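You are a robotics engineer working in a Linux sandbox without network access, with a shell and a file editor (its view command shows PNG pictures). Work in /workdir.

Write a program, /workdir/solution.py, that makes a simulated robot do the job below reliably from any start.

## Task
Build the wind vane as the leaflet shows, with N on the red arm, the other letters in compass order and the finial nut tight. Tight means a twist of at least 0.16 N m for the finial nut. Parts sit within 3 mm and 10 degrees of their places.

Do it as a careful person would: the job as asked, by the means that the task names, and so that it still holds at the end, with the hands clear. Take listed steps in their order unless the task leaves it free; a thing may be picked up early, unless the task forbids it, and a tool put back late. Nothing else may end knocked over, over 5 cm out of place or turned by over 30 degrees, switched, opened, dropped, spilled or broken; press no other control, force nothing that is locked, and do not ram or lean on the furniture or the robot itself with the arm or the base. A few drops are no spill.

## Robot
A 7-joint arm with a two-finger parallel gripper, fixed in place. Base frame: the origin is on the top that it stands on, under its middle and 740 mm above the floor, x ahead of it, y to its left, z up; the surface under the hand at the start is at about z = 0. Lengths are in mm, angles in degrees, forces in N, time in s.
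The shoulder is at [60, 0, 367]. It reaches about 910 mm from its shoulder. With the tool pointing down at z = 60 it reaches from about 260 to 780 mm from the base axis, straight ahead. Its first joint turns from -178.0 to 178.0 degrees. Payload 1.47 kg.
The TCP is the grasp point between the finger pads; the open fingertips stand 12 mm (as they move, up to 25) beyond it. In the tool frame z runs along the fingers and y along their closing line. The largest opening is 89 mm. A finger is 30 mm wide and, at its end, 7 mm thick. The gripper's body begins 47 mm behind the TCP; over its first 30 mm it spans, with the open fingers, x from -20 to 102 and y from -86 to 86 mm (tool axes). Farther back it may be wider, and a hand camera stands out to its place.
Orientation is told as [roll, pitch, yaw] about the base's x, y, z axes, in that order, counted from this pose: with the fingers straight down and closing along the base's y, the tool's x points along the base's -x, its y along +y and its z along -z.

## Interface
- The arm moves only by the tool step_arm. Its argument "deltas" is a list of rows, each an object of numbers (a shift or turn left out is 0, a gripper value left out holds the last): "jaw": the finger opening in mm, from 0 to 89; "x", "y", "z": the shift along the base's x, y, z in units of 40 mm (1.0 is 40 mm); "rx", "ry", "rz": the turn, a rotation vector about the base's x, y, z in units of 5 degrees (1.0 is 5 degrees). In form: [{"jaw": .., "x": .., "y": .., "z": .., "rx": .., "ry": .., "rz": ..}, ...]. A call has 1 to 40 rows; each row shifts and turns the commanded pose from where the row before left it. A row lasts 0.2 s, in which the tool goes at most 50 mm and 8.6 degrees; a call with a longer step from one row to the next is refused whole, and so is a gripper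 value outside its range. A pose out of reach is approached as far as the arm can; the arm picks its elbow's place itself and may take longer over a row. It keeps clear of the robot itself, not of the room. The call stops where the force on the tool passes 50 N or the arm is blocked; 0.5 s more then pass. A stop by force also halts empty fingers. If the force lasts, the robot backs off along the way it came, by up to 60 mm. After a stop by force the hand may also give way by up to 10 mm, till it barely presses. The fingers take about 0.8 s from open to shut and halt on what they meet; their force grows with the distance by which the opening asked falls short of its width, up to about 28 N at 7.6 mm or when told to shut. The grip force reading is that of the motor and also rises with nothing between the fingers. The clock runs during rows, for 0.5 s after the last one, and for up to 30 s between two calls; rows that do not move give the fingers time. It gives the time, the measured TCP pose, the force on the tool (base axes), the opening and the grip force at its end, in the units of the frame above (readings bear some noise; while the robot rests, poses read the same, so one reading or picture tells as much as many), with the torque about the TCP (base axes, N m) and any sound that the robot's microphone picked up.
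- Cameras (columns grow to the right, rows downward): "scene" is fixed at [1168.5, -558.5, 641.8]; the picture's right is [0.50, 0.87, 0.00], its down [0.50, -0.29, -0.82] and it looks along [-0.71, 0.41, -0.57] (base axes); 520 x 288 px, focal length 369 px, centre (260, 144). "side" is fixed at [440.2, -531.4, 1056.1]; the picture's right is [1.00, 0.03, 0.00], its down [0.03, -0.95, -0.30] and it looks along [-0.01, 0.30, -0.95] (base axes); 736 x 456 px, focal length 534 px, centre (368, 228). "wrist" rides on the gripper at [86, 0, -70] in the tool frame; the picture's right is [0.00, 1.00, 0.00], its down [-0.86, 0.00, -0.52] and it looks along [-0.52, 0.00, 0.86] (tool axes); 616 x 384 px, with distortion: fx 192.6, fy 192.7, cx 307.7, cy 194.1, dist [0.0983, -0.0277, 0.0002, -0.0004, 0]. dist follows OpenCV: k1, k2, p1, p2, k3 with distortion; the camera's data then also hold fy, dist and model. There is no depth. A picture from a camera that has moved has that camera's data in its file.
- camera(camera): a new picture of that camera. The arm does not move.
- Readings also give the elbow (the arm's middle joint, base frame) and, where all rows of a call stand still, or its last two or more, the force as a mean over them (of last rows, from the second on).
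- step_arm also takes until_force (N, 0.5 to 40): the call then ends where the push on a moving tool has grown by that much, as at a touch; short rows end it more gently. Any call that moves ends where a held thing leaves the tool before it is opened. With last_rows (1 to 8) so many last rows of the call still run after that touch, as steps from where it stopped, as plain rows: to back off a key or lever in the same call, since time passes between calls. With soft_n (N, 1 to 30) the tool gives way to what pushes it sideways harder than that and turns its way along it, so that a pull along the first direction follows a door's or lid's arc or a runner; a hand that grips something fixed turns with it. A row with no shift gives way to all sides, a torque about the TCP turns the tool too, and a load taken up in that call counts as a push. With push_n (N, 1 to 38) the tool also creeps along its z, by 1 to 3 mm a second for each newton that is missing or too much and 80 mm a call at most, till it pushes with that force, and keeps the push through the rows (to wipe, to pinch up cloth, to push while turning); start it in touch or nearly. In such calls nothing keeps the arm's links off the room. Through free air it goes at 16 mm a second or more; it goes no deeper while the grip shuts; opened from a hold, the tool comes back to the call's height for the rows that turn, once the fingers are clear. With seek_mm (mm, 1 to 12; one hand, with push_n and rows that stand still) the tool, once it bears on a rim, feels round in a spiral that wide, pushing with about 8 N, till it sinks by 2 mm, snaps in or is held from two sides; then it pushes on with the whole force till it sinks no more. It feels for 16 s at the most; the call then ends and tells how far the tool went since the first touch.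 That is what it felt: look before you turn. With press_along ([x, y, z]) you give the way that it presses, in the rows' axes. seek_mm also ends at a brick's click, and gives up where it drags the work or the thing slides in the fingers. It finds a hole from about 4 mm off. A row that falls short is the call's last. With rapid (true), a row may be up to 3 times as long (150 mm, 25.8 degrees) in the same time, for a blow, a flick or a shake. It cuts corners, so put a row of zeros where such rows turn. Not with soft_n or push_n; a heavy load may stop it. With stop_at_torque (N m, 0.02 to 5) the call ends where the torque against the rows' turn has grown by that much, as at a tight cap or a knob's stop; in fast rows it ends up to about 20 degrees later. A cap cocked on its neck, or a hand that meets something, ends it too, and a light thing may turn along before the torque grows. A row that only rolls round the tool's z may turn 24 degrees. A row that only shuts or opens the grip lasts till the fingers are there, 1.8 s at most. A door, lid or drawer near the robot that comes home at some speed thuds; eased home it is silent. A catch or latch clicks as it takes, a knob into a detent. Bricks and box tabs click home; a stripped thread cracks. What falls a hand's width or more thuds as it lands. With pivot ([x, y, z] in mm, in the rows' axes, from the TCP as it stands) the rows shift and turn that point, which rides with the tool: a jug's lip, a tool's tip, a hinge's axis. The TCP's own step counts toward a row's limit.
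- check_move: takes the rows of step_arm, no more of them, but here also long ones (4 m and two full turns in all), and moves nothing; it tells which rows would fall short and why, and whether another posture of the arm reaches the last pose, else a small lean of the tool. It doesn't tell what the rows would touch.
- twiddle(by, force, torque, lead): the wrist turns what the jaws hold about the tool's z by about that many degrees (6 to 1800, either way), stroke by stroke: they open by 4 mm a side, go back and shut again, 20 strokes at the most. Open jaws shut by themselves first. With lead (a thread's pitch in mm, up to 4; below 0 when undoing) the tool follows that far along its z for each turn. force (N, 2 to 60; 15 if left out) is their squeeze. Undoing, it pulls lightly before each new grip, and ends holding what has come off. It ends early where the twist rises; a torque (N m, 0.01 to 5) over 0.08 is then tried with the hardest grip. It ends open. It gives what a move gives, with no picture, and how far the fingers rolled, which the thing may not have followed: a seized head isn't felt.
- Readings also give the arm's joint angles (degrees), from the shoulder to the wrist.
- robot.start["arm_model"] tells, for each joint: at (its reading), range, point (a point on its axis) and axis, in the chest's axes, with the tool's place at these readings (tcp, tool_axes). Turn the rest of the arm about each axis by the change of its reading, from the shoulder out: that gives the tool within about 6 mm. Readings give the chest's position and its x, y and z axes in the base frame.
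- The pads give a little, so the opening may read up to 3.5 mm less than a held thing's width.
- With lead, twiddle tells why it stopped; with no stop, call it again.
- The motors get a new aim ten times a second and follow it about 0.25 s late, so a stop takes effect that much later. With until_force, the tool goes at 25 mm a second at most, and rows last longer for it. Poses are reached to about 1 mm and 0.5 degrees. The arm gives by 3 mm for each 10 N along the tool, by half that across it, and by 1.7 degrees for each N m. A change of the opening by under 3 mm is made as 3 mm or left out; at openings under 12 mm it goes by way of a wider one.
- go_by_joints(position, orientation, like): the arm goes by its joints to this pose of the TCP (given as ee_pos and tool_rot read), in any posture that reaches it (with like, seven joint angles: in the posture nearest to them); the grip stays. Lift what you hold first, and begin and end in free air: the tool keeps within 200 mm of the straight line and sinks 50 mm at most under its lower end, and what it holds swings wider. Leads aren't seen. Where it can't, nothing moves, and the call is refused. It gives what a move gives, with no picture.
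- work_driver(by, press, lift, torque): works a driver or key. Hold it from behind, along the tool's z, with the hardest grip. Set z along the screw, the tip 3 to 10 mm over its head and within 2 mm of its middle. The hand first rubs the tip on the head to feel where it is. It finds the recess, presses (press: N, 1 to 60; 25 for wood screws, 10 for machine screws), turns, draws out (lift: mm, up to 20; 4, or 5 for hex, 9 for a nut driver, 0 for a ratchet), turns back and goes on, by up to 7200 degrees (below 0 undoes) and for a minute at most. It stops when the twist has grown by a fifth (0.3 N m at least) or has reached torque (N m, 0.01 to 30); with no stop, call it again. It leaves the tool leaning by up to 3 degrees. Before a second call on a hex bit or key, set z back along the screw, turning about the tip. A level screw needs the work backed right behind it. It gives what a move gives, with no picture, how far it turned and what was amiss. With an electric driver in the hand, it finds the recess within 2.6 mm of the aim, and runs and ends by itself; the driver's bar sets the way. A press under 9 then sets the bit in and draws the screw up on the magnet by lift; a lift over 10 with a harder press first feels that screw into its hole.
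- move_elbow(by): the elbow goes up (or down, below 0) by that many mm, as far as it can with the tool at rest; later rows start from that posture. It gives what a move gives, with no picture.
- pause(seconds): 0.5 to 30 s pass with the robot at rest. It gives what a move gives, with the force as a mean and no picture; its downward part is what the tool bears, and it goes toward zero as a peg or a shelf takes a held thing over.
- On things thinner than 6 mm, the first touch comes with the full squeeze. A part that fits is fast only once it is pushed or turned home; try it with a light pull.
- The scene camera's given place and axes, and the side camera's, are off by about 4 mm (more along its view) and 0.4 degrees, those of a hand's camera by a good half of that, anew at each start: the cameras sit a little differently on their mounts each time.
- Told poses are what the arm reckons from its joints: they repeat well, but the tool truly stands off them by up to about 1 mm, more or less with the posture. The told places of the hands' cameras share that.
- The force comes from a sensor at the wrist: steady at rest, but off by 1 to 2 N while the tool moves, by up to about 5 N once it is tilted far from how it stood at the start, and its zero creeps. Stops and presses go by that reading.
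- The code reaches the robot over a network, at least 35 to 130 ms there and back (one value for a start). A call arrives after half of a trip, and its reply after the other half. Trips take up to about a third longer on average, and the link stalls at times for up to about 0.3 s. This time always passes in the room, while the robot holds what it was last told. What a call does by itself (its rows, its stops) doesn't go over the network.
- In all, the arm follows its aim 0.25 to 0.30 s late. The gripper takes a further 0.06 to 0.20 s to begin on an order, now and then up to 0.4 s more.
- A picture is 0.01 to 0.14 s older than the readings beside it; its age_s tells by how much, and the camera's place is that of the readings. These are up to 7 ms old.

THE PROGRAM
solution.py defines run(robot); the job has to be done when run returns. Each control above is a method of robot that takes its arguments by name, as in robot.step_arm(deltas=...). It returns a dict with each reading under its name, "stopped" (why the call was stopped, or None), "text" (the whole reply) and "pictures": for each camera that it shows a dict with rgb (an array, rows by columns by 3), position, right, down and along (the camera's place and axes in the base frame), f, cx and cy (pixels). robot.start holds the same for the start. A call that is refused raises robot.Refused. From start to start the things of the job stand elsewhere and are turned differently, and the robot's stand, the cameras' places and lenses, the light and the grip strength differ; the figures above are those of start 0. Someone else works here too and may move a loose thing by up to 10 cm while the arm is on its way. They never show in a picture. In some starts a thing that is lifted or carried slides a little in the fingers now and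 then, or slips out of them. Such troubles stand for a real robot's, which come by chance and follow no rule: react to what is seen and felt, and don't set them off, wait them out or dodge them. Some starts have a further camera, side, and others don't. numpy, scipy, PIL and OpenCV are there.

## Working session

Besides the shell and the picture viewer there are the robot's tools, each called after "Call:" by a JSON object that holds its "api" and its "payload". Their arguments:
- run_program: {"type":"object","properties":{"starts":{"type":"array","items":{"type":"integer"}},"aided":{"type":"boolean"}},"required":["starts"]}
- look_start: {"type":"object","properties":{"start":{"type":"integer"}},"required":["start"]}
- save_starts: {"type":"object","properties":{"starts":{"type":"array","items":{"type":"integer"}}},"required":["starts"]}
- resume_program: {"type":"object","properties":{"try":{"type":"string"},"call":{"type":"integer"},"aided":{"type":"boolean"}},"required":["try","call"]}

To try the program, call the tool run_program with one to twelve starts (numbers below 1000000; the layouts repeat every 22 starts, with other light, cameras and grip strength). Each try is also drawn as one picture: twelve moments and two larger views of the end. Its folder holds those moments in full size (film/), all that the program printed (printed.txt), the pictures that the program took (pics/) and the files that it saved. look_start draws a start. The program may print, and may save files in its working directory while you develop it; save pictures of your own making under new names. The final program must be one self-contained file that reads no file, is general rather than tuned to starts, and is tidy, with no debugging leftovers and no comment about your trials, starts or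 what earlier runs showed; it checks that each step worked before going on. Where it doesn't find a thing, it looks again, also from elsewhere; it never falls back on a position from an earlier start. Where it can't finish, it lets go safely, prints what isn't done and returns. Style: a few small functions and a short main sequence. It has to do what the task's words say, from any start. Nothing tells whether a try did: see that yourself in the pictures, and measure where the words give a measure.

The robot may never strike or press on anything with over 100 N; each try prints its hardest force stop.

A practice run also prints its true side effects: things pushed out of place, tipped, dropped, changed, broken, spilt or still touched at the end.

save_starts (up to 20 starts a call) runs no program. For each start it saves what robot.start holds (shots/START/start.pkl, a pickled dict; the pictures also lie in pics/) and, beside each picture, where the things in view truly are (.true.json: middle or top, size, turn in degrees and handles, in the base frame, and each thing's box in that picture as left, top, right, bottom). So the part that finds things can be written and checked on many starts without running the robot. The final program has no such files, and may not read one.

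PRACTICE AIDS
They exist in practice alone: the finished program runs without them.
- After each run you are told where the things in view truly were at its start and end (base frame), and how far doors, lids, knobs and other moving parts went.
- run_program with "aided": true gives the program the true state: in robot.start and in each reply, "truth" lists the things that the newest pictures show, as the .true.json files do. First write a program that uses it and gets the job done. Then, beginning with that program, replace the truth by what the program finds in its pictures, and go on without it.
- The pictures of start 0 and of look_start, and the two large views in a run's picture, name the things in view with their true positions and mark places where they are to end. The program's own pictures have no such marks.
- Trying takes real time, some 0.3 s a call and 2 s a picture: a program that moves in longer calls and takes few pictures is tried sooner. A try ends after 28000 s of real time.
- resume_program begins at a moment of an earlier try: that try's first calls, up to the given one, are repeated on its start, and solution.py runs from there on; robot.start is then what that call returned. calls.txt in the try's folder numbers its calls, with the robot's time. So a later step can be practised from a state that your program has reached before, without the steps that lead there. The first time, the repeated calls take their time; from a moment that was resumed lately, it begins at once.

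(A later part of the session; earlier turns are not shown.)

```bash
cd /workdir && cat src/30_grips.py src/35_seats.py
```

```text
# ---------------------------------------------------------------- ways to hold and to move a part

# tool: its pose in the frame of the held part; aim: the same before the jaws have squared the part up.
Hold = namedtuple('Hold', 'tool aim width opening cost')
# place: where the part is let go; end: the pose that it then settles into.
Plan = namedtuple('Plan', 'hold place end')


def round_sites(height, width, depths, cost=0):
    return [(height * Z, spin(2, a) @ Y, width, depths, cost) for a in range(0, 180, 15)]


def letter_sites(width):
    return [(34 * Z, Y, 5, (14, 9, 4), 0), (10 * Z, Y, 18, (6, 4), 10), (10 * Z, X, 30, (6, 4), 15),
            *[((0, y, 14), X, 30, (3, 1.5), 35) for y in (-5.3, 5.3)],
            *[(46 * Z, X, width, (8,), 40)] * (width > 0)]


# Where a part can be pinched: middle, closing line, width, how deep the pads go (best first), cost.
SITES = {
    'N': letter_sites(28), 'E': letter_sites(25), 'W': letter_sites(0), 'S': letter_sites(25),
    'bearing': round_sites(5.2, 26, (3.5,)),
    'hub': round_sites(5.2, 54, (3.5,)),
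    'scoop': [(7 * Z, Y, 15, (5, 3.5), 0), (7 * Z, Z, 14, (5, 3.5), 0), ((21, 0, 9), Z, 7.6, (4,), 20),
              *[((51.7, y, 18.9), spin(1, a) @ X, 35.6, depths, cost + abs(a)) for a in (-60, -30, 0, 12, 24, 60, 90)
                for y, depths, cost in ((-5.5, (7, 5.5, 4), 5), (-2.5, (3,), 65))]],
    'cover': round_sites(19, 19, (8, 5)) + round_sites(2, 54, (7, 3.5), 30),
    'vane': [(12 * Z, Y, 20, (8, 4), 0), (17.5 * Z, Y, 20, (4,), 25), (11 * Z, Z, 22, (6, 4), 20), (20 * Z, X, 20, (3.5,), 50)],
    'nut': round_sites(9, 28, (6, 4)) + round_sites(11, 28, (3,), 30),
}
FIRM, HOVER = 62, 45


@cache
def holds(part):
    """All holds of a kind of part in which only the pads touch it, as arrays."""
    own, found = Space({part: pose()}, -np.inf), []
    for middle, across, width, depths, cost in SITES[part]:
        ahead = unit(np.cross(across, np.cross(across, Z + 1e-6 * X)))
        for sign, side, depth in product((1, -1), (0, -6, 6, -10, 10, -12.5, 12.5), depths):
            axes = np.column_stack([np.cross(sign * across, ahead), sign * across, ahead])
            tools = pose(middle, axes @ spin(1, np.arange(0, 360, 10))) @ pose((side, 0, depth - tip(width)))
            tools = tools[own.room(tools, hand_balls(width + 3)) > 1]
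            found += [(T, T, width, width + 12, cost + abs(side) + 2 * (depths[0] - depth)) for T in tools]
    return Hold(*map(np.array, zip(*found)))


def some(options, rows):
    return Hold(*[column[rows] for column in options])


def with_skewed(part, lying):
    """The holds of a part, and those that come at a thin place askew, so that the jaws turn it."""
    options = [holds(part)]
    thin = some(options[0], options[0].width < 10)
    pinch = (thin.tool @ pose(18 * Z))[:, :3, 3]
    for turn in (-36, -18, 18, 36):
        aims = pose(pinch, turn_matrix(turn * lying[2, :3])) @ shifted(thin.tool, -pinch)
        skewed = thin._replace(aim=aims, opening=thin.opening + 24, cost=thin.cost + 40 + abs(turn))
        options.append(some(skewed, Space({part: pose()}, -np.inf).room(aims, hand_balls(40)) > 2))
    return Hold(*map(np.concatenate, zip(*options)))


def lean(tools):
    return np.degrees(np.arccos(np.clip(-tools[..., 2, 2], -1, 1)))


def pose_cost(tools, width):
    """Low for a tool that stands steeply, with level pads and its camera above; endless out of reach or in the bench."""
    x, y, z, height = np.moveaxis(tools[..., 2, :], -1, 0)
    tips = height + (tip(width) - 3.5) * z - 12.5 * abs(x) - (width / 2 + 3.5) * abs(y) - 3.5
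    cost = lean(tools) ** 2 / 120 + 25 * abs(y) + 30 * np.maximum(-x, 0)
    return np.where(in_reach(tools) & (lean(tools) < 72) & (tips > 1) & (lowest(tools, CAMERA) > 5), cost, np.inf)


def squeeze_cost(space, tools, options):
    """Low for holds with room for the hand, both open and shut; endless for those without."""
    cost = np.full(len(tools), np.inf)
    for width, opening in set(zip(options.width, options.opening)):
        rows = np.flatnonzero((options.width == width) & (options.opening == opening))
        for shape, least in ((BODY, 5), (hand_balls(width), 1), (hand_balls(opening), 1)):
            room = space.room(tools[rows], shape)
            rows, room = rows[room > least], room[room > least]
        cost[rows] = 5 * np.maximum(5 - room, 0)
    return cost


def passable(space, hold, path):
    """Whether the open hand and the arm can follow a path."""
    swept = np.array([tool for A, B in zip(path, path[1:]) for tool in between(A, B, 10, 10)])
    return space.room(swept, hand_balls(hold.opening)).min() > 1 and len(space.ways(*path)[0]) > 0


def on_top(name, T):
    """A part's pose for planning: raised where it seems to reach into the bench."""
    return shifted(T, max(-0.6 - apply(T, surface(name))[:, 2].min(), 0) * Z)


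def pick_path(space, name, hold, lying):
    """The way to a hold and on with the part: straight up, or else back from under something. None without one."""
    tool, load = lying @ hold.aim, load_balls(name, inverse(hold.aim))
    lifted, eased = shifted(tool, 14 * Z), shifted(tool, 3 * Z)
    lifts = sorted([(lifted, shifted(tool, HOVER * Z)), (lifted, backed(lifted, HOVER))],
                   key=lambda lift: -min(space.room(np.array(between(*lift, 8, 8)), load).min(), 0))
    paths = [(backed(tool, HOVER), tool, *lift) for lift in (*lifts, (eased, backed(eased, HOVER)))]
    return next((path for path in paths if passable(space, hold, path)), None)


def place_path(tool, drop):
    return shifted(tool, drop * Z), tool, backed(tool, HOVER)


def usable(space, options, lying):
    """The holds that the hand has room for where the part lies."""
    options = some(options, np.isfinite(pose_cost(lying @ options.aim, options.width)))
    tools = lying @ options.aim
    options = options._replace(cost=options.cost + pose_cost(tools, options.width) + squeeze_cost(space, tools, options))
    return some(options, np.isfinite(options.cost))


def plans(things, name, options, drop, places, ends, extra=0):
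    """Plans that the arm can manage, one for each end and the best first. A part not among the things is in hand."""
    space, lying = Space(without(things, name)), on_top(name, things[name]) if name in things else None
    options = options if lying is None else usable(space, options, lying)
    pickable = cache(lambda row: lying is None or pick_path(space, name, some(options, row), lying))
    cost = options.cost[:, None] + extra + np.array([pose_cost(place @ options.tool, options.width) for place in places]).T
    for _ in range(8):
        rows, spots = np.nonzero(np.isfinite(cost))
        cheapest = np.argsort(cost[rows, spots])[:1500]
        rows, spots = rows[cheapest], spots[cheapest]
        tools = places[spots] @ options.tool[rows]
        total, cost[rows, spots] = cost[rows, spots] + squeeze_cost(space, tools, some(options, rows)), np.inf
        while np.isfinite(total).any():
            i = total.argmin()
            hold, spot = some(options, rows[i]), spots[i]
            alike = np.less(np.transpose(gap(hold.aim, options.aim)), (7, 5)).all(1)
            if not pickable(rows[i]):
                alike &= (len(alike) > 200) | (np.arange(len(alike)) == rows[i])
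                cost[alike] = total[alike[rows]] = np.inf
            elif not passable(space, hold, place_path(tools[i], drop)):
                cost[alike, spot] = total[alike[rows] & (spots == spot)] = np.inf
            else:
                yield Plan(hold, places[spot], ends[spot])
                same = (ends == ends[spot]).all((1, 2))
                cost[:, same] = total[same[spots]] = np.inf


# ---------------------------------------------------------------- where the parts go

STEPS = ['N', 'E', 'W', 'S', 'bearing', 'hub', 'scoop 1', 'scoop 2', 'scoop 3', 'cover', 'vane', 'nut']
HEIGHTS = {'bearing': 50, 'hub': 60, 'cover': 82, 'vane': 112, 'nut': 134}
TURNS = {**dict.fromkeys('NES', [0]), 'W': [0, 180], 'hub': [0, 120, 240], 'vane': [0]}
TILTS = {'bearing': [45], 'hub': [40, 60], 'cover': [40, 60], 'nut': [20]}
SIDES = {'cover': 125, 'nut': 90}
THREAD, FORK, NUT_TORQUE, NUT_LEAD = 12, 13, 0.21, 1.5
# A part may slide down in the fingers by SAG, so it is carried to a LOFT above its place.
CLEAR, SAG, LOFT = 10, 25, 35
BENCH = (-500, 540), (-240, 390)


def carrier(name):
    return 'hub' if kind(name) == 'scoop' else 'cross'


def seats(things, name):
    """The poses in which a part may end, as the leaflet shows it."""
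    if kind(name) == 'scoop':
        pegs = things['hub'] @ yawed(PEG_ANGLES) @ pose((PEG_RADIUS, 0, 8))
        others = np.array(list(without(things, name).values()))
        return np.array([peg for peg in pegs if gap(peg, others)[0].min() > 10])
    at = (*np.multiply(TABS[name], TAB_RADIUS), ARM_TOP) if name in TABS else HEIGHTS[name] * Z
    return things['cross'] @ pose(at, spin(2, TURNS.get(name, range(0, 360, 30))))


def sits(things, name):
    """Whether a part stands on its seat; the hub and what it carries may have turned about the mast."""
    T = inverse(things['cross']) @ things[name]
    if name in TABS:
        return np.less(gap(things[name], seats(things, name)), [[3], [10]]).all(0).any()
    place = (PEG_RADIUS, HEIGHTS['hub'] + 8) if carrier(name) == 'hub' else (0, HEIGHTS[name])
    return norm(np.subtract((norm(T[:2, 3]), T[2, 3]), place)) < 3 and T[2, 2] > np.cos(np.radians(10))


def on_mast(things, name):
    T = inverse(things['cross']) @ things[name]
    return norm(T[:2, 3]) < 4 and T[2, 2] > np.cos(np.radians(15))


def centred(things, name):
    """A part's pose set right on the mast, turned as it is."""
    yaw = heading((inverse(things['cross']) @ things[name])[:3, 0])
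    return things['cross'] @ pose(HEIGHTS[name] * Z, spin(2, yaw))


def distance(T, name, U, other):
    return cKDTree(apply(T, surface(name))).query(apply(U, surface(other)))[0].min()


def entry(name):
    """How far above its seat a part first meets its tab, its peg or the mast."""
    return MAST_TOP - HEIGHTS[name] if name in HEIGHTS else 11.5


def direct_plan(things, name):
    """A plan that takes a part from where it lies onto its seat; bearing and nut only need starting."""
    options, places, drop = holds(kind(name)), seats(things, name), entry(name)
    camera_below = np.maximum(-options.tool[:, 2, 0], 0)
    options = some(options._replace(cost=options.cost + 80 * camera_below), options.cost < FIRM)
    if name in ('bearing', 'nut'):
        places, drop = shifted(places, (drop - 3) * Z), 3
    if name == 'nut':
        options = some(options, (options.tool[:, 2, 2] < -0.999) & (norm(options.tool[:, :2, 3], axis=1) < 0.1))
    return next(plans(things, name, options, drop + LOFT, places, places), None)


def free_spots(things, name, near):
    """A few clear places on the bench within easy reach."""
    spots = patch(things['cross'], (-480, 480), (-170, 190), 20).reshape(-1, 3)
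    room = Space(without(things, name)).tree.query(spots)[0] - min(bounds(name)[1], 90)
    cost = abs(norm(spots, axis=1) - 500) + 6 * np.maximum(60 - room, 0) + 0.2 * norm(spots - near, axis=1)
    cost[norm(spots - things['cross'][:3, 3], axis=1) < 170] = np.inf
    chosen = []
    for _ in range(3):
        chosen.append(spots[cost.argmin()])
        cost[norm(spots - chosen[-1], axis=1) < 120] = np.inf
    return chosen


def attitudes(part):
    """Ways to right a part on the bench: the turn and the height in which it is let go, and their cost."""
    if part == 'scoop':
        turns = [(spin(0, -roll) @ spin(2, pitch), abs(roll - 90) + abs(pitch))
                 for roll, pitch in [*product([90], (0, 40, -40, 65, -65)), *product((45, 135, 0), [0])]]
    else:
        turns = [(np.eye(3), 0)] + [(spin(0, tilt) @ spin(2, a), 20 + tilt)
                                    for tilt in TILTS.get(part, ()) for a in range(0, 360, 30)]
    return [(R, height, cost + 8 * height) for height in (0, 6) for R, cost in turns]


def bench_plans(things, name, options, lying, count):
    """Plans that set a part down within easy reach: so many that right it, that lay it on its side, that leave it as it lies."""
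    def laid(R, height):
        return pose(height * Z - (*(R @ bounds(name)[0])[:2], (surface(name) @ R[2]).min()), R)

    spots = np.vstack([pose(spot, spin(2, range(0, 360, 30))) for spot in free_spots(things, name, lying[:3, 3])])
    on_side = [(spin(0, SIDES[name]) @ spin(2, a), 0, 0) for a in range(0, 360, 60) if name in SIDES and lying[2, 2] < -0.65]
    for ways in filter(None, (attitudes(kind(name)), on_side, [(lying[:3, :3], 0, 0)])):
        places = spots[:, None] @ [laid(R, height) for R, height, _ in ways]
        costs = [cost for _, _, cost in ways] + RANDOM.uniform(0, 15, (len(spots), 1))
        ends = np.repeat(places[:, 0], len(ways), 0)
        yield from islice(plans(things, name, options, LOFT, places.reshape(-1, 4, 4), ends, costs.ravel()), count)


def staging_plan(things, name, onward=direct_plan):
    """A plan that sets a part down so that onward, if given, finds a plan from there."""
    options, count = with_skewed(kind(name), things[name]), 14 if onward is direct_plan else 5
    for plan in bench_plans(things, name, options, things[name], count):
        if not onward or onward({**things, name: plan.end}, name):
            return plan


def parking_plan(things, name, hold, lying):
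    """A plan that sets the held part down."""
    return next(bench_plans(things, name, Hold(*map(np.array, zip(hold))), lying, 1), None)
```

```bash
cd /workdir && cat src/40_arm.py src/45_viewpoints.py src/50_fit.py
```

```text
# ---------------------------------------------------------------- driving the arm

def told_pose(reply):
    return pose(reply['ee_pos'], Rotation.from_euler('xyz', reply['tool_rot'], degrees=True).as_matrix() @ DOWN)


class Arm:
    """The arm with its newest readings, which are corrected by the offsets of its joints."""

    def __init__(self, robot):
        self.robot, self.offsets = robot, np.zeros(7)
        self.note(robot.start)

    def note(self, reply):
        """Takes the readings of a reply and tells why its call was stopped, if it was."""
        self.tool = warp(reply['joint angles'], self.offsets) @ told_pose(reply)
        self.joints = reply['joint angles'] + self.offsets
        self.opening, self.force = reply['gripper_width'], np.array(reply['wrist_force'])
        self.reply = reply
        return reply['stopped']

    def rows(self, goal, step):
        count = min(len(between(self.tool, goal, step, 6)), 40)
        change = np.r_[(goal - self.tool)[:3, 3] / 40, turn_between(self.tool, goal) / 5] / count
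        return [dict(zip(('x', 'y', 'z', 'rx', 'ry', 'rz'), change.tolist()))] * count

    def move(self, goal, step=20, **options):
        """Goes straight to a pose."""
        return self.note(self.robot.step_arm(deltas=self.rows(goal, step), **options))

    def nudge(self, *shifts):
        """Shifts the aim a little, step by step, and rests, so that the force reads true."""
        rows = [dict(zip('xyz', np.divide(shift, 40).tolist())) for shift in shifts]
        return self.note(self.robot.step_arm(deltas=rows + [{}, {}]))

    def rest(self):
        """The force that the sensor reads at rest."""
        self.nudge()
        return self.force

    def circle(self, radius):
        angles = np.linspace(0, 2 * np.pi, 11)
        ring = radius * np.column_stack([np.cos(angles), np.sin(angles), 0 * angles])
        return self.nudge(*np.diff([0 * Z, *ring, 0 * Z], axis=0))

    def orbit(self, centre, degrees):
        """Goes gently round an upright axis."""
        count = int(abs(degrees) / 2) + 1
        return self.note(self.robot.step_arm(deltas=[{'rz': float(degrees) / 5 / count}] * count, until_force=3,
                                             pivot=((centre - self.tool[:3, 3]) * (1, 1, 0)).tolist()))

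    def jaws(self, opening):
        return self.note(self.robot.step_arm(deltas=[{'jaw': float(min(opening, 89))}]))

    def empty(self):
        return self.opening < 2

    def holds(self, hold):
        return abs(self.opening - hold.width) < min(4, hold.width / 2)

    def hop(self, q):
        """Goes by the joints to a posture nearby, and tells whether the robot took that posture."""
        goal = frames(q - self.offsets)[6]
        angles = Rotation.from_matrix(goal[:3, :3] @ DOWN).as_euler('xyz', degrees=True)
        try:
            reply = self.robot.go_by_joints(position=goal[:3, 3].tolist(), orientation=angles.tolist(),
                                            like=(q - self.offsets).tolist())
        except self.robot.Refused:
            if abs(self.joints - q).max() < 30:
                REFUSED_POSTURES.append(q)
            return False
        if stop := self.note(reply):
            raise Trouble(stop)
        return (gap(frames(self.joints), frames(q))[1] < [60] * 2 + [18] * 5).all()

    def travel(self, space, shape, *path, floor=50):
        """Goes round everything to the start of a path, in a posture that can follow it."""
        for stride in (45, 35, 25, 20, 15, 10):
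            nodes = route(space, shape, self.joints, *space.ways(*path), floor)
            if all(self.hop(q) for a, b in zip(nodes, nodes[1:]) for q in joint_steps(a, b, stride)):
                return
        raise Trouble('the robot refuses every way')


def viewpoints(space, arm, mount, target, way, distance, floor):
    """Tool poses from which the hand camera sees a target from about that way and distance, the best first."""
    count = 3000
    ways = unit(unit(way) + RANDOM.normal(0, 0.9, (count, 3)) * RANDOM.random((count, 1)))
    farther = 1 + 0.9 * RANDOM.random(count) ** 2
    right = unit(np.cross(ways, RANDOM.normal(size=(count, 3))))
    axes = np.stack([right, np.cross(right, ways), -ways], -1) @ spin(0, RANDOM.uniform(-22, -4, count))
    eyes = target + ways * distance * farther[:, None]
    tools = pose(eyes, axes) @ inverse(mount)
    cost = np.degrees(np.arccos(ways @ unit(way))) + 70 * (farther - 1) + lean(tools) ** 2 / 150
    cost += 0.06 * gap(tools, arm.tool)[1]
    hand = hand_balls(round(arm.opening))
    rows = np.flatnonzero(in_reach(tools) & (ways[:, 2] > 0.3) & (lowest(tools, hand) > floor + 15))
    rows = rows[np.argsort(cost[rows])[:600]]
    rows = rows[space.room(tools[rows], hand) > 15]
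    sight = np.linspace(eyes[rows], target + 50 * ways[rows], 16)
    rows = rows[space.tree.query(sight, distance_upper_bound=8)[0].min(0) > 7]
    found = []
    for i in rows:
        q, awkward = space.ways(tools[i])
        if len(q):
            found.append((cost[i] + 0.08 * (norm(q - arm.joints, axis=1) + awkward).min(), i))
        if len(found) == 6:
            break
    return [tools[i] for _, i in sorted(found)]


# ---------------------------------------------------------------- fitting models to pictures

Match = namedtuple('Match', 'points pull miss weight support')
# offsets: of the joints' readings; error: in how the camera sits; clarity: how plainly its pictures show edges.
Calibration = namedtuple('Calibration', 'offsets error clarity', defaults=(np.zeros(7), pose(), 1))


def hand_pieces(opening):
    side, end = opening / 2, tip(opening)
    finger = [box((-17, 17), (side, side + 8), (end - 45, end + 1)), box((-13, 13), (side + 2, side + 15), (end - 45, end - 9)),
              np.vstack([box((-20, 20), (side + 2, side + 20), [end - 26]), box((-20, 20), (8, 0.7 * side + 62), [-60])])]
    return [*finger, *[piece * (1, -1, 1) for piece in finger], box((-40, 40), (-60, 60), (-160, -45))]


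@cache
def faces(part, opening=0):
    """The planes of each piece of a model."""
    return [np.unique(ConvexHull(piece).equations.round(4), axis=0)
            for piece in (hand_pieces(opening) if part == 'hand' else PIECES[part])]


@cache
def edges(part):
    """Short stretches of a model's edges: middle, span and the normals of the faces on both sides."""
    spacing, rows = max(1.5, np.median(np.ptp(np.vstack(PIECES[part]), axis=0)) / 50), []
    for piece in PIECES[part]:
        hull = ConvexHull(piece)
        for i, k in product(range(len(hull.simplices)), range(3)):
            normals = hull.equations[[i, hull.neighbors[i, k]], :3]
            if i < hull.neighbors[i, k] and normals[0] @ normals[1] < 0.9999:
                a, b = piece[np.delete(hull.simplices[i], k)]
                count = int(norm(b - a) / spacing) + 1
                rows += [(a + (t + 0.5) / count * (b - a), (b - a) / count, *normals) for t in range(count)]
    rows = np.array(rows)
    for planes, (out, back) in product(faces(part), ((2, 3), (3, 2))):
        beside = rows[:, 0] + 0.5 * rows[:, out] - 0.15 * rows[:, back]
        rows = rows[(beside @ planes[:, :3].T + planes[:, 3]).max(1) > 0]
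    return rows


def covered(points, eye, T, pieces):
    """Which points a thing at pose T hides from the eye."""
    hidden, ends = np.zeros(len(points), bool), apply(inverse(T), np.vstack([points, eye]))
    for planes in pieces:
        heights = ends @ planes[:, :3].T + planes[:, 3] + 0.3
        near, far = heights[:-1], heights[-1]
        t = near / (near - far + 1e-9)
        enter = np.where(near > 0, np.where(far > 0, 2, t), 0).max(1)
        hidden |= enter < np.where((near <= 0) & (far > 0), t, 1).min(1)
    return hidden


def camera_pose(picture):
    return pose(picture['position'], np.column_stack([picture[axis] for axis in ('right', 'down', 'along')]))


class View:
    """A picture of the hand camera, freed of its distortion."""
    ZOOM = 1.5

    def __init__(self, picture, readings, calibration):
        K = np.array([[picture['f'], 0, picture['cx'] - 0.5], [0, picture['fy'], picture['cy'] - 0.5], [0, 0, 1]])
        self.size = np.multiply(picture['rgb'].shape[1::-1], self.ZOOM).astype(int)
        self.focal, self.centre = self.ZOOM * picture['f'], self.ZOOM * K[:2, 2]
        lens = np.column_stack([self.focal * X, self.focal * Y, (*self.centre, 1)])
        maps = cv2.initUndistortRectifyMap(K, np.array(picture['dist']), None, lens, self.size, cv2.CV_32FC1)
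        self.rgb = cv2.remap(picture['rgb'], *maps, cv2.INTER_CUBIC, borderMode=cv2.BORDER_REPLICATE)
        self.valid = cv2.erode(cv2.remap(np.ones(picture['rgb'].shape[:2], np.uint8), *maps, cv2.INTER_NEAREST),
                               np.ones((7, 7)), borderValue=0)
        self.joints, self.opening = np.array(readings['joint angles']), readings['gripper_width']
        self.told = told_pose(readings), camera_pose(picture)
        self.correct(calibration)

    def correct(self, calibration):
        self.tool, self.camera = warp(self.joints, calibration.offsets) @ self.told @ [pose(), calibration.error]
        self.clarity = calibration.clarity

    @cached_property
    def slopes(self):
        return [cv2.Scharr(self.rgb, cv2.CV_16S, *way) for way in ((1, 0), (0, 1))]

    @cached_property
    def masks(self):
        """For each colour its pixels, packed as bits; the teal of the bench sets the white balance."""
        logs = np.log(np.float32(self.rgb) + 8)
        some = logs[::4, ::4][self.valid[::4, ::4] > 0]
        teal = (some[:, 1:] - some[:, :1]).min(1) > 0.1
        red, green, blue = cv2.split(logs - np.median(some[teal] if teal.any() else some, 0))
        redness = red - green - 0.42
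        strength, hue = cv2.cartToPolar(redness, green - blue - 0.05, angleInDegrees=True)
        tints = np.dstack([(hue + 90) % 360 - 90, strength, green, redness])
        return {colour: np.packbits(cv2.inRange(tints, *zip(*limits))) for colour, limits in TINTS.items()}

    @cached_property
    def bench(self):
        """The pixels within the outline of the bench top."""
        teal = cv2.morphologyEx(self.coloured(['teal']) * self.valid, cv2.MORPH_OPEN, np.ones((5, 5)))
        blobs = [blob for blob in cv2.findContours(teal, cv2.RETR_EXTERNAL, cv2.CHAIN_APPROX_SIMPLE)[0]
                 if cv2.contourArea(blob) > 2000]
        return cv2.fillConvexPoly(teal, cv2.convexHull(np.vstack(blobs)), 1) > 0 if blobs else teal > 0

    def coloured(self, colours):
        bits = np.bitwise_or.reduce([self.masks[colour] for colour in colours])
        return np.unpackbits(bits, count=self.valid.size).reshape(self.valid.shape) > 0

    def project(self, points):
        local = apply(inverse(self.camera), points)
        return self.focal * local[..., :2] / np.maximum(local[..., 2:], 1) + self.centre

    def sees(self, points, things):
        """Which points are in the picture and not hidden."""
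        seen, eye = sample(self.valid, self.project(points)[None])[0] > 0, self.camera[:3, 3]
        seen[seen] = ~covered(points[seen], eye, self.tool, faces('hand', round(self.opening)))
        for name, T in things.items():
            middle, radius = bounds(name)
            rays, line = points[seen] - eye, apply(T, middle[None])[0] - eye
            near = np.flatnonzero(seen)[norm(np.cross(unit(rays), line), axis=1) < radius]
            if len(near):
                seen[near] = ~covered(points[near], eye, T, faces(kind(name)))
        return seen

    def outline(self, name, T, things):
        """The stretches of a thing's edges that show in the picture."""
        rows = edges(kind(name))
        facing = np.einsum('nk,njk->nj', unit(apply(inverse(T), self.camera[None, :3, 3]) - rows[:, 0]), rows[:, 2:])
        rim = (facing[:, 0] > 0) != (facing[:, 1] > 0)
        crease = (facing.min(1) > 0.1) & ((rows[:, 2] * rows[:, 3]).sum(1) < 0.8)
        rows = rows[rim | crease]
        return rows[self.sees(apply(T, rows[:, 0]), {**things, name: T})]

    def match(self, rows, T, reach):
        """Looks across each stretch, within reach (pixels), for the edge in the picture."""
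        points = apply(T, rows[:, 0])
        at = self.project(points)
        span = self.project(apply(T, rows[:, 0] + rows[:, 1])) - at
        along, steps = unit(span), np.arange(-int(2 * reach) - 2, int(2 * reach) + 3)
        across = along[:, ::-1] * (1, -1)
        slope = np.stack([sample(image, at[:, None] + steps[:, None] * across[:, None]) for image in self.slopes], -1) / 32
        height, slant = [norm(np.einsum('nsck,nk->nsc', slope, way), axis=2) for way in (across, along)]
        before, peak, after = height[:, :-2], height[:, 1:-1], height[:, 2:]
        miss = steps[1:-1] + 0.5 * (after - before) / np.maximum(2 * peak - before - after, 1e-6)
        clear = np.maximum(peak - slant[:, 1:-1], 0) * (peak >= np.maximum(before, after))
        worth = clear / (clear + 6) * np.exp(-0.5 * np.minimum(miss / reach, 9) ** 2)
        edge = np.arange(len(rows)), worth.argmax(1)
        local = apply(inverse(self.camera), points)
        pull = np.column_stack([across, -(across * local[:, :2]).sum(1) / local[:, 2]]) * self.focal / local[:, 2:]
        return Match(points, pull @ self.camera[:3, :3].T, miss[edge].clip(-50, 50), worth[edge], norm(span, axis=1))


def sample(image, at):
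    return cv2.remap(image, np.float32(at), None, cv2.INTER_LINEAR) if at.size else np.zeros(at.shape[:2] + image.shape[2:])


@cache
def bounds(name):
    """Middle and radius of a ball round a thing."""
    corners = np.vstack(PIECES[kind(name)])
    middle = (corners.min(0) + corners.max(0)) / 2
    return middle, norm(corners - middle, axis=1).max()


def middle_of(name, T):
    return apply(T, bounds(name)[0][None])[0]


def levers(points, pull, about):
    """How a shift (mm) and a turn (degrees) about a point move the edges across the picture."""
    return np.hstack([pull, np.radians(np.cross(points - about, pull))])


def twisted(T, twist, about):
    return pose(about + twist[:3], turn_matrix(twist[3:])) @ shifted(T, -about)


def fit(views, name, T, things, doubt, reach, axes=np.eye(3)):
    """Fits a thing's edges to the pictures. doubt: how far shift and turn may be off, for each of the axes.

    Returns the pose and the share of its outline that the pictures bear out."""
    start, about, twist = T, middle_of(name, T), np.zeros(6)
    scale = np.kron(np.eye(2), axes) / doubt
    stiffness = scale @ scale.T
    for turn, width in enumerate(np.geomspace(reach, 1.1, 9)):
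        if turn % 3 == 0:
            outlines = [view.outline(name, T, things) for view in views]
        found = Match(*map(np.concatenate, zip(*[view.match(rows, T, width) for view, rows in zip(views, outlines)])))
        J, weight = levers(found.points, found.pull, middle_of(name, T)), found.weight * found.support / (4 * width ** 2)
        twist += np.linalg.solve(J.T * weight @ J + stiffness, J.T * weight @ found.miss - stiffness @ twist)
        T = twisted(start, twist, about)
    return T, found.weight @ found.support / (found.support.sum() + 20) / views[0].clarity


def calibrate(views, name, T, things):
    """Calibrates arm and camera by pictures of one upright thing. Returns its pose and the calibration."""
    start, about, twist = T, middle_of(name, T), np.zeros(19)
    stiffness = np.diag(np.power([10, 10, 0.3, 0.05, 0.05, 5, 3, 3, 6, 0.4, 0.4, 0.4, *[0.2] * 7], -2.))
    for width in np.geomspace(9, 1.1, 18):
        normal, pull = stiffness.copy(), -stiffness @ twist
        for view in views:
            found = view.match(view.outline(name, T, things), T, width)
            camera, *joints = [-levers(found.points, found.pull, A[:3, 3]) @ np.kron(np.eye(2), A[:3, :3])
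                               for A in (view.camera, *frames(view.joints))]
            J = np.column_stack([levers(found.points, found.pull, middle_of(name, T)), camera,
                                 *[joint[:, 5 - i % 2] for i, joint in enumerate(joints)]])
            weight = found.weight * found.support / (4 * width ** 2)
            normal, pull = normal + J.T * weight @ J, pull + J.T * weight @ found.miss
        twist += np.linalg.solve(normal, pull)
        T, calibration = twisted(start, twist[:6], about), Calibration(twist[12:], pose(twist[6:9], turn_matrix(twist[9:12])))
        for view in views:
            view.correct(calibration)
    return T, calibration._replace(clarity=min(fit(views, name, T, things, [0.1] * 6, 1.2)[1] / 0.6, 1.1))
```

```bash
cd /workdir && cat src/55_search.py src/60_scene.py
```

```text
# ---------------------------------------------------------------- finding things by colour and shape

Guess = namedtuple('Guess', 'score name pose')

# Limits of hue (degrees), strength, lightness and redness (logs of ratios).
ANY = (-999, 999)
TINTS = {
    'teal': ((135, 225), (0.25, 9), (-1.2, 9), ANY),
    'red': ((-15, 32), (0.5, 9), ANY, ANY),
    'orange': ((28, 76), ANY, (-9, 0.3), (0.48, 9)),
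    'copper': ((28, 86), (0.25, 9), (-9, 0.3), (0.12, 9)),
    'gold': ((70, 105), (0.5, 9), ANY, (-9, 0.48)),
    'wood': ((42, 95), (0.2, 1.5), (-1.2, 9), (-9, 0.48)),
    'white': (ANY, (0, 0.25), (-0.55, 9), ANY),
    'paper': (ANY, (0, 0.25), (0.1, 9), ANY),
    'grey': (ANY, (0, 0.2), (-1.3, 0.4), ANY),
    'black': (ANY, (0, 0.5), (-9, -0.5), (-0.42, 9)),
    'seal': ((-25, 42), (0.13, 1.3), (-1.1, 0.6), ANY)}
COLOURS = {
    **dict.fromkeys('ESW', ['white']), **dict.fromkeys(('board', 'rest'), ['wood']),
    'N': ['red'], 'bearing': ['seal'], 'hub': ['grey'], 'scoop': ['orange'], 'cover': ['black'],
    'vane': ['copper'], 'nut': ['gold'], 'cross': ['black', 'grey', 'red'], 'leaflet': ['paper']}
# Turns that leave a thing's silhouette much the same.
TWINS = {**dict.fromkeys(('N', 'E', 'S', 'board', 'rest'), yawed([180])), 'hub': yawed(range(15, 120, 15)),
         'scoop': pose(7 * Z, turn_matrix(np.outer(range(45, 360, 45), unit(np.array([52, 0, 12]))))) @ pose(-7 * Z)}
UPRIGHT, TUMBLED = (5, 5, 0.2, 0.1, 0.1, 10), (5, 5, 5, 10, 10, 10)


def best(guesses):
    return max(guesses, key=lambda found: found.score)


def grown(mask):
    return cv2.dilate(np.uint8(mask), np.ones((5, 5))) > 0


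def silhouette(view, pieces, T):
    mask = np.zeros_like(view.valid)
    for piece in pieces:
        points = apply(T, np.linspace(piece[:, None], piece, 12).reshape(-1, 3) if len(piece) == 8 else piece)
        points = points[(points - view.camera[:3, 3]) @ view.camera[:3, 2] > 10]
        if len(points):
            cv2.fillConvexPoly(mask, cv2.convexHull(view.project(points).clip(-9999, 9999).astype(np.int32)), 1)
    return grown(mask)


def evidence(view, colours, things):
    """Per pixel: how much it speaks for a further thing of these colours, and whether it tells anything."""
    sought = grown(view.coloured(colours)) & ~view.coloured(['teal'])
    telling = (view.valid > 0) & ~silhouette(view, hand_pieces(view.opening), view.tool)
    if colours != ['paper']:
        telling &= view.bench | ~sought
    for name, T in things.items():
        if name in ('easel', 'stand'):
            telling &= ~silhouette(view, PIECES[name], T)
        elif kind(name) != 'walls':
            telling &= ~(silhouette(view, PIECES[kind(name)], T) & grown(view.coloured(COLOURS[kind(name)])) & sought)
    return cv2.GaussianBlur(np.float32(np.dstack([np.where(sought, 1, -1) * telling, telling])), (0, 0), 1.2)


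def votes(views, maps, points):
    """The mean vote for each row of points; near views count most, and blind ones a little."""
    vote = weight = 0
    for view, image in zip(views, maps):
        nearness = 1 / ((points[:, :1] - view.camera[:3, 3]) ** 2).sum((1, 2))
        ayes, telling = sample(image, view.project(points)).mean(1).T
        vote, weight = vote + nearness * ayes, weight + nearness * (telling + 0.8 / len(views))
    return vote / weight * (1 + 0.8 / len(views))


@cache
def marks(part):
    """Points spread over a thing that show its colour."""
    margin = 0.96 * edges('leaflet')[:, 0] + 0.04 * SHEET.mean(0)
    points = {'bearing': lathe((8.2, 10), sides=70), 'leaflet': margin}.get(part, surface(part))
    chosen, far = [], np.full(len(points), np.inf)
    for _ in range(70):
        chosen.append(points[far.argmax()])
        far = np.minimum(far, norm(points - chosen[-1], axis=1))
    return np.array(chosen)


def likeness(views, maps, part, poses):
    """How well the silhouette of a thing lies on its colour, from -1 to 1."""
    points = apply(poses, marks(part))
    return votes(views, maps, points) - 0.03 * np.maximum(-1 - points[..., 2].min(1), 0)


@cache
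def rests(part):
    """Poses in which a part can lie on the bench."""
    planes, middle = ConvexHull(np.vstack(PIECES[part])).equations, surface(part).mean(0)
    feet = middle - planes[:, :3] * (planes @ (*middle, 1))[:, None]
    stable = planes[(feet @ planes[:, :3].T + planes[:, 3]).max(1) < 0.3]
    lying = pose(-stable[:, 3:] * Z, np.array([Rotation.align_vectors([-Z], [down])[0].as_matrix() for down in stable[:, :3]]))
    leaning = pose(9 * Z, spin(0, RANDOM.uniform(0, 360, len(lying)))) @ pose(-7 * Z)
    return np.vstack([lying, leaning]) if part == 'scoop' else lying


def climb(views, maps, part, spots, yaws, tumbled):
    """Tries many poses at some spots and improves the best of them at random."""
    count, (middle, radius) = 6000 if tumbled else 1500, bounds(part)
    poses = yawed(RANDOM.choice(yaws, count)) @ (RANDOM.choice(rests(part), count) if tumbled else pose())
    shifts = RANDOM.choice(spots, count) - apply(poses, RANDOM.choice(marks(part), (count, 1)))[:, 0]
    shifts[:, 2] = RANDOM.choice([0, 0, 12], count) * (part in SITES)
    poses = shifted(poses, shifts)
    scores = likeness(views, maps, part, poses)
    spread = np.multiply((1, 1, 0.5 * tumbled, tumbled, 0.7 * tumbled, 2), np.repeat((2 + radius / 12, 7), 3))
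    for keep, scale in zip(np.geomspace(count / 50, 8, 11).astype(int), np.geomspace(1.3, 0.1, 11)):
        poses, twists = poses[np.argsort(-scores)[:keep]], RANDOM.normal(0, scale, (keep, 20, 6)) * spread
        twists[:, 0], about = 0, apply(poses, middle[None])
        turns = turn_matrix(twists[..., 3:].reshape(-1, 3)).reshape(keep, 20, 3, 3)
        tried = pose(about + twists[..., :3], turns) @ shifted(poses[:, None], -about)
        scores = likeness(views, maps, part, tried.reshape(-1, 4, 4)).reshape(keep, 20)
        poses, scores = tried[np.arange(keep), scores.argmax(1)], scores.max(1)
    kept = []
    for T in poses[np.argsort(-scores)]:
        if all(np.greater(gap(T, other), (8, 25)).any() for other in kept):
            kept.append(T)
    return kept[:3]


def judged(views, maps, name, T, things, tumbled):
    """Fits a rough pose to the edges and scores it; lying poses start a little behind."""
    if name == 'bearing' and T[2, 2] < -0.5:
        T = T @ pose(10 * Z, DOWN)
    T, share = fit(views, name, T, things, TUMBLED if tumbled else UPRIGHT, 4 + bounds(name)[1] / 30)
    return Guess(share + 0.4 * likeness(views, maps, kind(name), T[None])[0] - 0.06 * tumbled, name, T)


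def guess(views, maps, names, things, spots, yaws):
    """Guesses at what lies at some spots: upright at first, then in any pose."""
    guesses = []
    for tumbled in [True] if kind(names[0]) == 'scoop' else [False, True] if kind(names[0]) in SITES else [False]:
        if max([found.score for found in guesses], default=0) < 0.8:
            for name in names:
                poses = climb(views, maps, kind(name), spots, yaws, tumbled)
                poses += [poses[0] @ turn for turn in TWINS.get(kind(name), ())]
                guesses += [judged(views, maps, name, T, things, tumbled) for T in poses]
    return guesses


def search(views, names, things, area, tries, yaws=range(360)):
    """Guesses, the best first, at the likeliest places of an area, for things of one colour."""
    maps = [evidence(view, COLOURS[kind(names[0])], things) for view in views]
    hot = np.max([[votes(views, maps, row[:, None] + height * Z) for row in area] for height in (8, 20)], 0).clip(0, 1) ** 2
    radius, guesses = bounds(names[0])[1], []
    for _ in range(tries):
        heat = cv2.GaussianBlur(hot, (0, 0), radius / 4 / norm(area[0, 1] - area[0, 0]))
        seed = area.reshape(-1, 3)[heat.argmax()]
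        spots = area[(hot > 0.1) & (norm(area - seed, axis=2) < radius)]
        if not len(spots):
            break
        blur = [norm(view.camera[:3, 3] - seed) / (sample(image, view.project(seed[None, None]))[0, 0, 1] + 0.3 * view.sees(seed[None], {})[0] + 0.01)
                for view, image in zip(views, maps)]
        guesses += guess(*[[items[i] for i in np.argsort(blur)[:4]] for items in (views, maps)], names, things, spots, yaws)
        hot[norm(area - seed, axis=2) < 0.7 * radius] = 0
    return sorted(guesses, key=lambda found: -found.score)


def patch(T, xs, ys, spacing=4):
    """A grid of points on the bench."""
    x, y = np.meshgrid(np.arange(*xs, spacing), np.arange(*ys, spacing))
    return apply(T, np.dstack([x, y, 0 * x])) * (1, 1, 0)


LOOKALIKES = [[['board'], ['rest']], [['N'], ['vane'], ['nut'], ['scoop 1', 'scoop 2', 'scoop 3']],
              [['E', 'S', 'W'], ['hub'], ['cover']], [['bearing']]]


def discover(views, wanted, things, area, spare=1, least=0.45):
    """Searches an area for some things, those of strong colours first; returns the poses of those found."""
    found = {}
    for group in LOOKALIKES:
        guesses, known = [], {**things, **found}
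        group = [[name for name in names if name in wanted] for names in group]
        for names in filter(None, group):
            guesses += search(views, sorted(set(map(kind, names))), known, area, sum(map(len, group)) + spare)
        for score, part, T in sorted(guesses, key=lambda guess: -guess.score):
            names = [name for name in wanted if kind(name) == part and name not in found]
            if names and score > least and not any(overlap(part, T, *other) for other in found.items()):
                found[names[0]] = T
    return found


def overlap(name, T, other, U):
    """Whether two things would take up the same room."""
    inside = [(apply(inverse(U) @ T, surface(name)) @ planes[:, :3].T + planes[:, 3]).max(1) < 1 for planes in faces(kind(other))]
    return np.any(inside, 0).mean() > (0.25 if kind(other) not in SITES else 0.08)


# ---------------------------------------------------------------- keeping track of the bench

ABOVE_ALL, ABOVE_PARTS, ABOVE_BENCH = 285, 110, 50
SHIFTED, NEARLY = (3, 3, 0.7, 0.1, 0.1, 2), (1.5, 1.5, 0.7, 1, 1, 3)
MOVABLE, BORNE_OUT = ('board', 'rest', *STEPS), 0.4


class Scene:
    """Where the things are, as the hand camera has seen them."""

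    def __init__(self, arm):
        self.arm, self.things, self.seated, self.last_seen = arm, {'stand': pose()}, [], {}
        self.mount = inverse(arm.tool) @ camera_pose(arm.reply['pictures']['wrist'])
        self.calibration, self.surveyed = Calibration(), False

    def put(self, name, T):
        """Notes where a thing is; what is seated on it goes along."""
        for other in self.seated:
            if carrier(other) == name:
                self.put(other, T @ inverse(self.things[name]) @ self.things[other])
        self.things[name] = T
        self.last_seen.pop(name, None)

    def lose(self, name, near):
        self.things.pop(name, None)
        self.last_seen[name] = near * (1, 1, 0)
        if name in self.seated:
            self.seated.remove(name)

    def loose(self):
        return [name for name in STEPS if name not in self.seated]

    def missing(self):
        return [name for name in MOVABLE if name not in self.things]

    def picture(self):
        return View(self.arm.robot.camera(camera='wrist')['pictures']['wrist'], self.arm.reply, self.calibration)

    def look(self, targets, ways, distance, floor):
        """Pictures of some targets, each from its way, as far as the arm can get there."""
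        space, views = Space(self.things), []
        for target, way in zip(*np.broadcast_arrays(targets, ways)):
            for tool in viewpoints(space, self.arm, self.mount, target, way, distance, floor)[:3]:
                with suppress(Trouble):
                    self.arm.travel(space, hand_balls(round(self.arm.opening)), tool, floor=floor)
                    views.append(self.picture())
                    break
        if not views:
            raise Trouble('the camera cannot get there')
        return views

    def look_round(self, target, distance, sides=(-100, 0, 100), floor=ABOVE_BENCH):
        return self.look(target, spin(2, heading(-target) + np.array(sides)) @ (0.8 * X + Z), distance, floor)

    def look_over_bench(self):
        spots = [(x, y, 0) for y in (130, -120) for x in np.sign(y) * np.array([330, 110, -110, -330])]
        ways = [Z - 0.25 * np.sign(y) * Y for _, y, _ in spots]
        cross = self.things['cross']
        return self.look(apply(cross, np.array(spots)), ways @ cross[:3, :3].T, 250, ABOVE_PARTS)

    def refit(self, views, name, doubt, reach=4, axes=np.eye(3)):
        """Fits a thing to new pictures, and tells whether they bear it out."""
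        T, share = fit(views, name, self.things[name], without(self.things, name), doubt, reach, axes)
        if share > BORNE_OUT:
            self.put(name, T)
        return share > BORNE_OUT

    def find_cross(self):
        """Looks down from high up, ever wider, till the cross is seen. Its red arm gives its y axis."""
        views = []
        for sides in ((-50, 0, 50), (25, -25), (-95, 95)):
            ways = spin(2, sides) @ X
            views += self.look(SHOULDER * X + 380 * ways, Z - 0.15 * ways, 400, ABOVE_ALL)
            found = search(views, ['cross'], {'stand': pose()}, patch(pose(), (0, 800), (-600, 600), 6), 5)
            if found and found[0].score > (0.62 if len(views) < 6 else 0.5):
                turned = found[0].pose @ yawed([0, 90, 180, 270])
                arms = apply(turned, box((-9, 0, 9), range(50, 120, 5), [ARM_TOP]))
                self.put('cross', turned[votes(views, [evidence(view, ['red'], {}) for view in views], arms).argmax()])
                return views
        raise Trouble('the cross is not to be seen')

    def find_leaflet(self, views):
        """Tries every pose for the leaflet, which stands on an easel beyond the red arm."""
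        maps = [evidence(view, COLOURS['leaflet'], {}) for view in views]
        spots = box(range(-300, 301, 15), range(200, 421, 10), [0])
        poses = self.things['cross'] @ pose(spots, spin(2, range(-45, 46, 5))[:, None])
        scores = np.ravel([likeness(views, maps, 'leaflet', row) for row in poses])
        likeliest = np.vstack(poses)[np.argsort(-scores)[:60:5]]
        self.put('easel', best(judged(views, maps, 'leaflet', T, {}, False) for T in likeliest).pose)

    def survey(self):
        """Finds the cross, the leaflet and the parts, and learns how the camera sits on the hand."""
        self.arm.move(shifted(self.arm.tool, max(ABOVE_ALL + 60 - self.arm.tool[2, 3], 0) * Z))
        self.arm.jaws(0)
        self.things.update({f'walls {turn}': yawed(turn) @ pose(450 * X) for turn in (-45, 0, 45)})
        views = self.find_cross()
        cross = self.things['cross']
        self.things = {'stand': pose(), 'cross': cross, 'walls': cross}
        views += self.look(apply(cross, box((-120, 120), [300], [80])), cross[:3, :3] @ (Z - 0.6 * Y), 380, ABOVE_ALL)
        self.find_leaflet(views)
        views += self.look_over_bench()
        views += self.look_round(cross[:3, 3] + 40 * Z, 220, (-135, -45, 45, 135), ABOVE_PARTS)
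        self.things['cross'], self.calibration = calibrate(views, 'cross', cross, self.things)
        self.arm.offsets = self.calibration.offsets
        self.arm.rest()
        for view in views:
            view.correct(self.calibration)
        self.put('easel', fit(views, 'leaflet', self.things['easel'], {}, UPRIGHT, 8)[0])
        self.things.update(discover(views, self.missing(), self.things, patch(cross, *BENCH)))
        self.surveyed = True

    def bare(self, views, name):
        """In what share of a thing's place the pictures show the bare bench."""
        points, bare = apply(self.things[name], marks(kind(name))), []
        for view in views:
            mask = view.coloured(['teal', 'wood']) & ~grown(view.coloured(COLOURS[kind(name)]))
            bare += list(sample(np.float32(mask), view.project(points[view.sees(points, self.things)])[None])[0])
        return np.mean(bare) if len(bare) > 25 else 0

    def forget_moved(self, views):
        for name in MOVABLE:
            if name in self.things and self.bare(views, name) > 0.6:
                self.lose(name, middle_of(name, self.things[name]))

    def find_on_cross(self, name):
        """Looks whether a part has got onto its seat, or hangs on the mast above it."""
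        top = entry(name) if name in HEIGHTS else 0
        heights = {0, *range(top, 0 if name == 'bearing' else max(top - 20, 0), -4)}
        places = [shifted(seat, height * Z) for height in heights for seat in seats(self.things, name)[:3]]
        views = self.review(middle_of(name, shifted(places[0], top / 2 * Z)))
        maps = [evidence(view, COLOURS[kind(name)], self.things) for view in views]
        found = best(judged(views, maps, name, T, self.things, True) for T in places)
        if found.score > 0.6:
            self.put(name, found.pose)
        return name in self.things

    def find_again(self, name):
        """Searches for a thing round the place where it was last, and then all over the bench."""
        if name in self.last_seen:
            near = self.last_seen.pop(name)
            views = self.look_round(near, 260, floor=ABOVE_PARTS)
            self.forget_moved(views)
            self.things.update(discover(views, self.missing(), self.things, patch(pose(near), *[(-220, 220)] * 2), 1, 0.6))
        if name not in self.things:
            views = self.look_over_bench()
            self.forget_moved(views)
            self.things.update(discover(views, self.missing(), self.things, patch(self.things['cross'], *BENCH), 3))
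        return name in self.things

    def best_guess(self, views, name):
        """What lies about where a loose part was, and just how."""
        T, radius, others = self.things[name], bounds(name)[1] + 10, without(self.things, name)
        kin = {kind(other) for other in self.loose() if COLOURS[kind(other)] == COLOURS[kind(name)]}
        maps = [evidence(view, COLOURS[kind(name)], others) for view in views]
        guesses = search(views, sorted(kin), others, patch(pose(middle_of(name, T)), *[(-radius, radius)] * 2, 3), 1)
        return best(guesses + [judged(views, maps, kind(name), T, others, tumbled) for tumbled in (False, True)])

    def inspect(self, name):
        """Looks closely at a loose part, to learn just how it lies and whether its neighbours have moved."""
        middle = middle_of(name, self.things[name])
        views = self.look_round(middle, 150 + bounds(name)[1] / 3)
        score, part, T = self.best_guess(views, name)
        if score < 0.5:
            self.lose(name, middle)
            raise Trouble('it is not where it was')
        if part != kind(name):
            self.things.update({name: self.things[part]} if part in self.things else {}, **{part: T})
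            raise Trouble(f'that was {part}')
        self.put(name, T)
        self.forget_moved(views)
        for other in self.neighbours(name, 70):
            if overlap(name, T, other, self.things[other]):
                self.lose(other, middle)
            elif not self.refit(views, other, NEARLY):
                score, part, U = self.best_guess(views, other)
                if score > 0.6 and part == kind(other):
                    self.put(other, U)
        for other in set(self.last_seen) & set(self.missing()):
            self.find_again(other)

    def neighbours(self, name, within, T=None):
        """The loose parts near a part, or near a pose T of it, the nearest first."""
        gaps = {other: distance(self.things[name] if T is None else T, name, self.things[other], other)
                for other in self.loose() if other != name and other in self.things}
        return [other for other in sorted(gaps, key=gaps.get) if gaps[other] < within]

    def follow_cross(self):
        """Searches for the cross round the place where it stood."""
        cross = self.things['cross']
        views = self.look_round(cross[:3, 3], 330, floor=2 * ABOVE_PARTS)
        found = search(views, ['cross'], without(self.things, 'cross', *self.seated),
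                       patch(cross, (-220, 220), (-220, 220), 6), 2, heading(cross[:3, 0]) + np.arange(-40, 40))
        if found and found[0].score > 0.5:
            self.put('cross', found[0].pose)

    def follow_spin(self, views, name, riders):
        """Finds how far a part has turned on the mast, by its edges and by the colour of the riders that turn with it."""
        self.put(name, centred(self.things, name))
        T, others = self.things[name], without(self.things, name, *riders)
        maps = [evidence(view, COLOURS[kind(riders[0])], others) for view in views if riders]

        def colour(turned):
            return sum((likeness(views, maps, kind(rider), turned @ inverse(T) @ self.things[rider]) for rider in riders),
                       np.zeros(len(turned)))

        turned = T @ yawed(np.arange(-60, 60, 1.5) * (1 if name == 'hub' else 3))
        fits = [fit(views, name, U, without(self.things, name), (0.5, 0.5, 0.5, 0.3, 0.3, 4), 5)
                for U in (turned[colour(turned).argmax()], *turned[::8])]
        self.put(name, max(fits, key=lambda found: found[1] + 0.3 * colour(found[0][None])[0])[0])

    def review(self, target, sides=(-55, 55)):
        """Looks at what is built so far, which may have shifted or turned. Returns the pictures."""
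        views = self.look_round(target, 170, sides)
        if not self.refit(views, 'cross', SHIFTED, 6):
            self.follow_cross()
        if 'hub' in self.seated:
            self.follow_spin(views, 'hub', [name for name in self.seated if carrier(name) == 'hub'])
        if 'vane' in self.seated:
            self.follow_spin(views, 'vane', ['vane'])
        self.forget_moved(views)
        return views

    def confirm(self, name, seat):
        """Looks whether a part has come to sit on its seat; from other sides too, if that is not plain."""
        self.things[name] = seat
        self.seated.append(name)
        for sides in ((-55, 55), (-125, 0, 125)):
            views = self.review(middle_of(name, seat), sides)
            if name in self.seated and self.refit(views, name, (2, 2, 3, 3, 3, 5), 5) and sits(self.things, name):
                return
        self.lose(name, seat[:3, 3])
        raise Trouble('it does not sit on its seat')

    def check_all(self):
        """Looks from high above and from all sides whether the parts are still on."""
        self.forget_moved(self.look_round(self.things['cross'][:3, 3] + 60 * Z, 260, (-135, -45, 45, 135), 2 * ABOVE_PARTS))
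```

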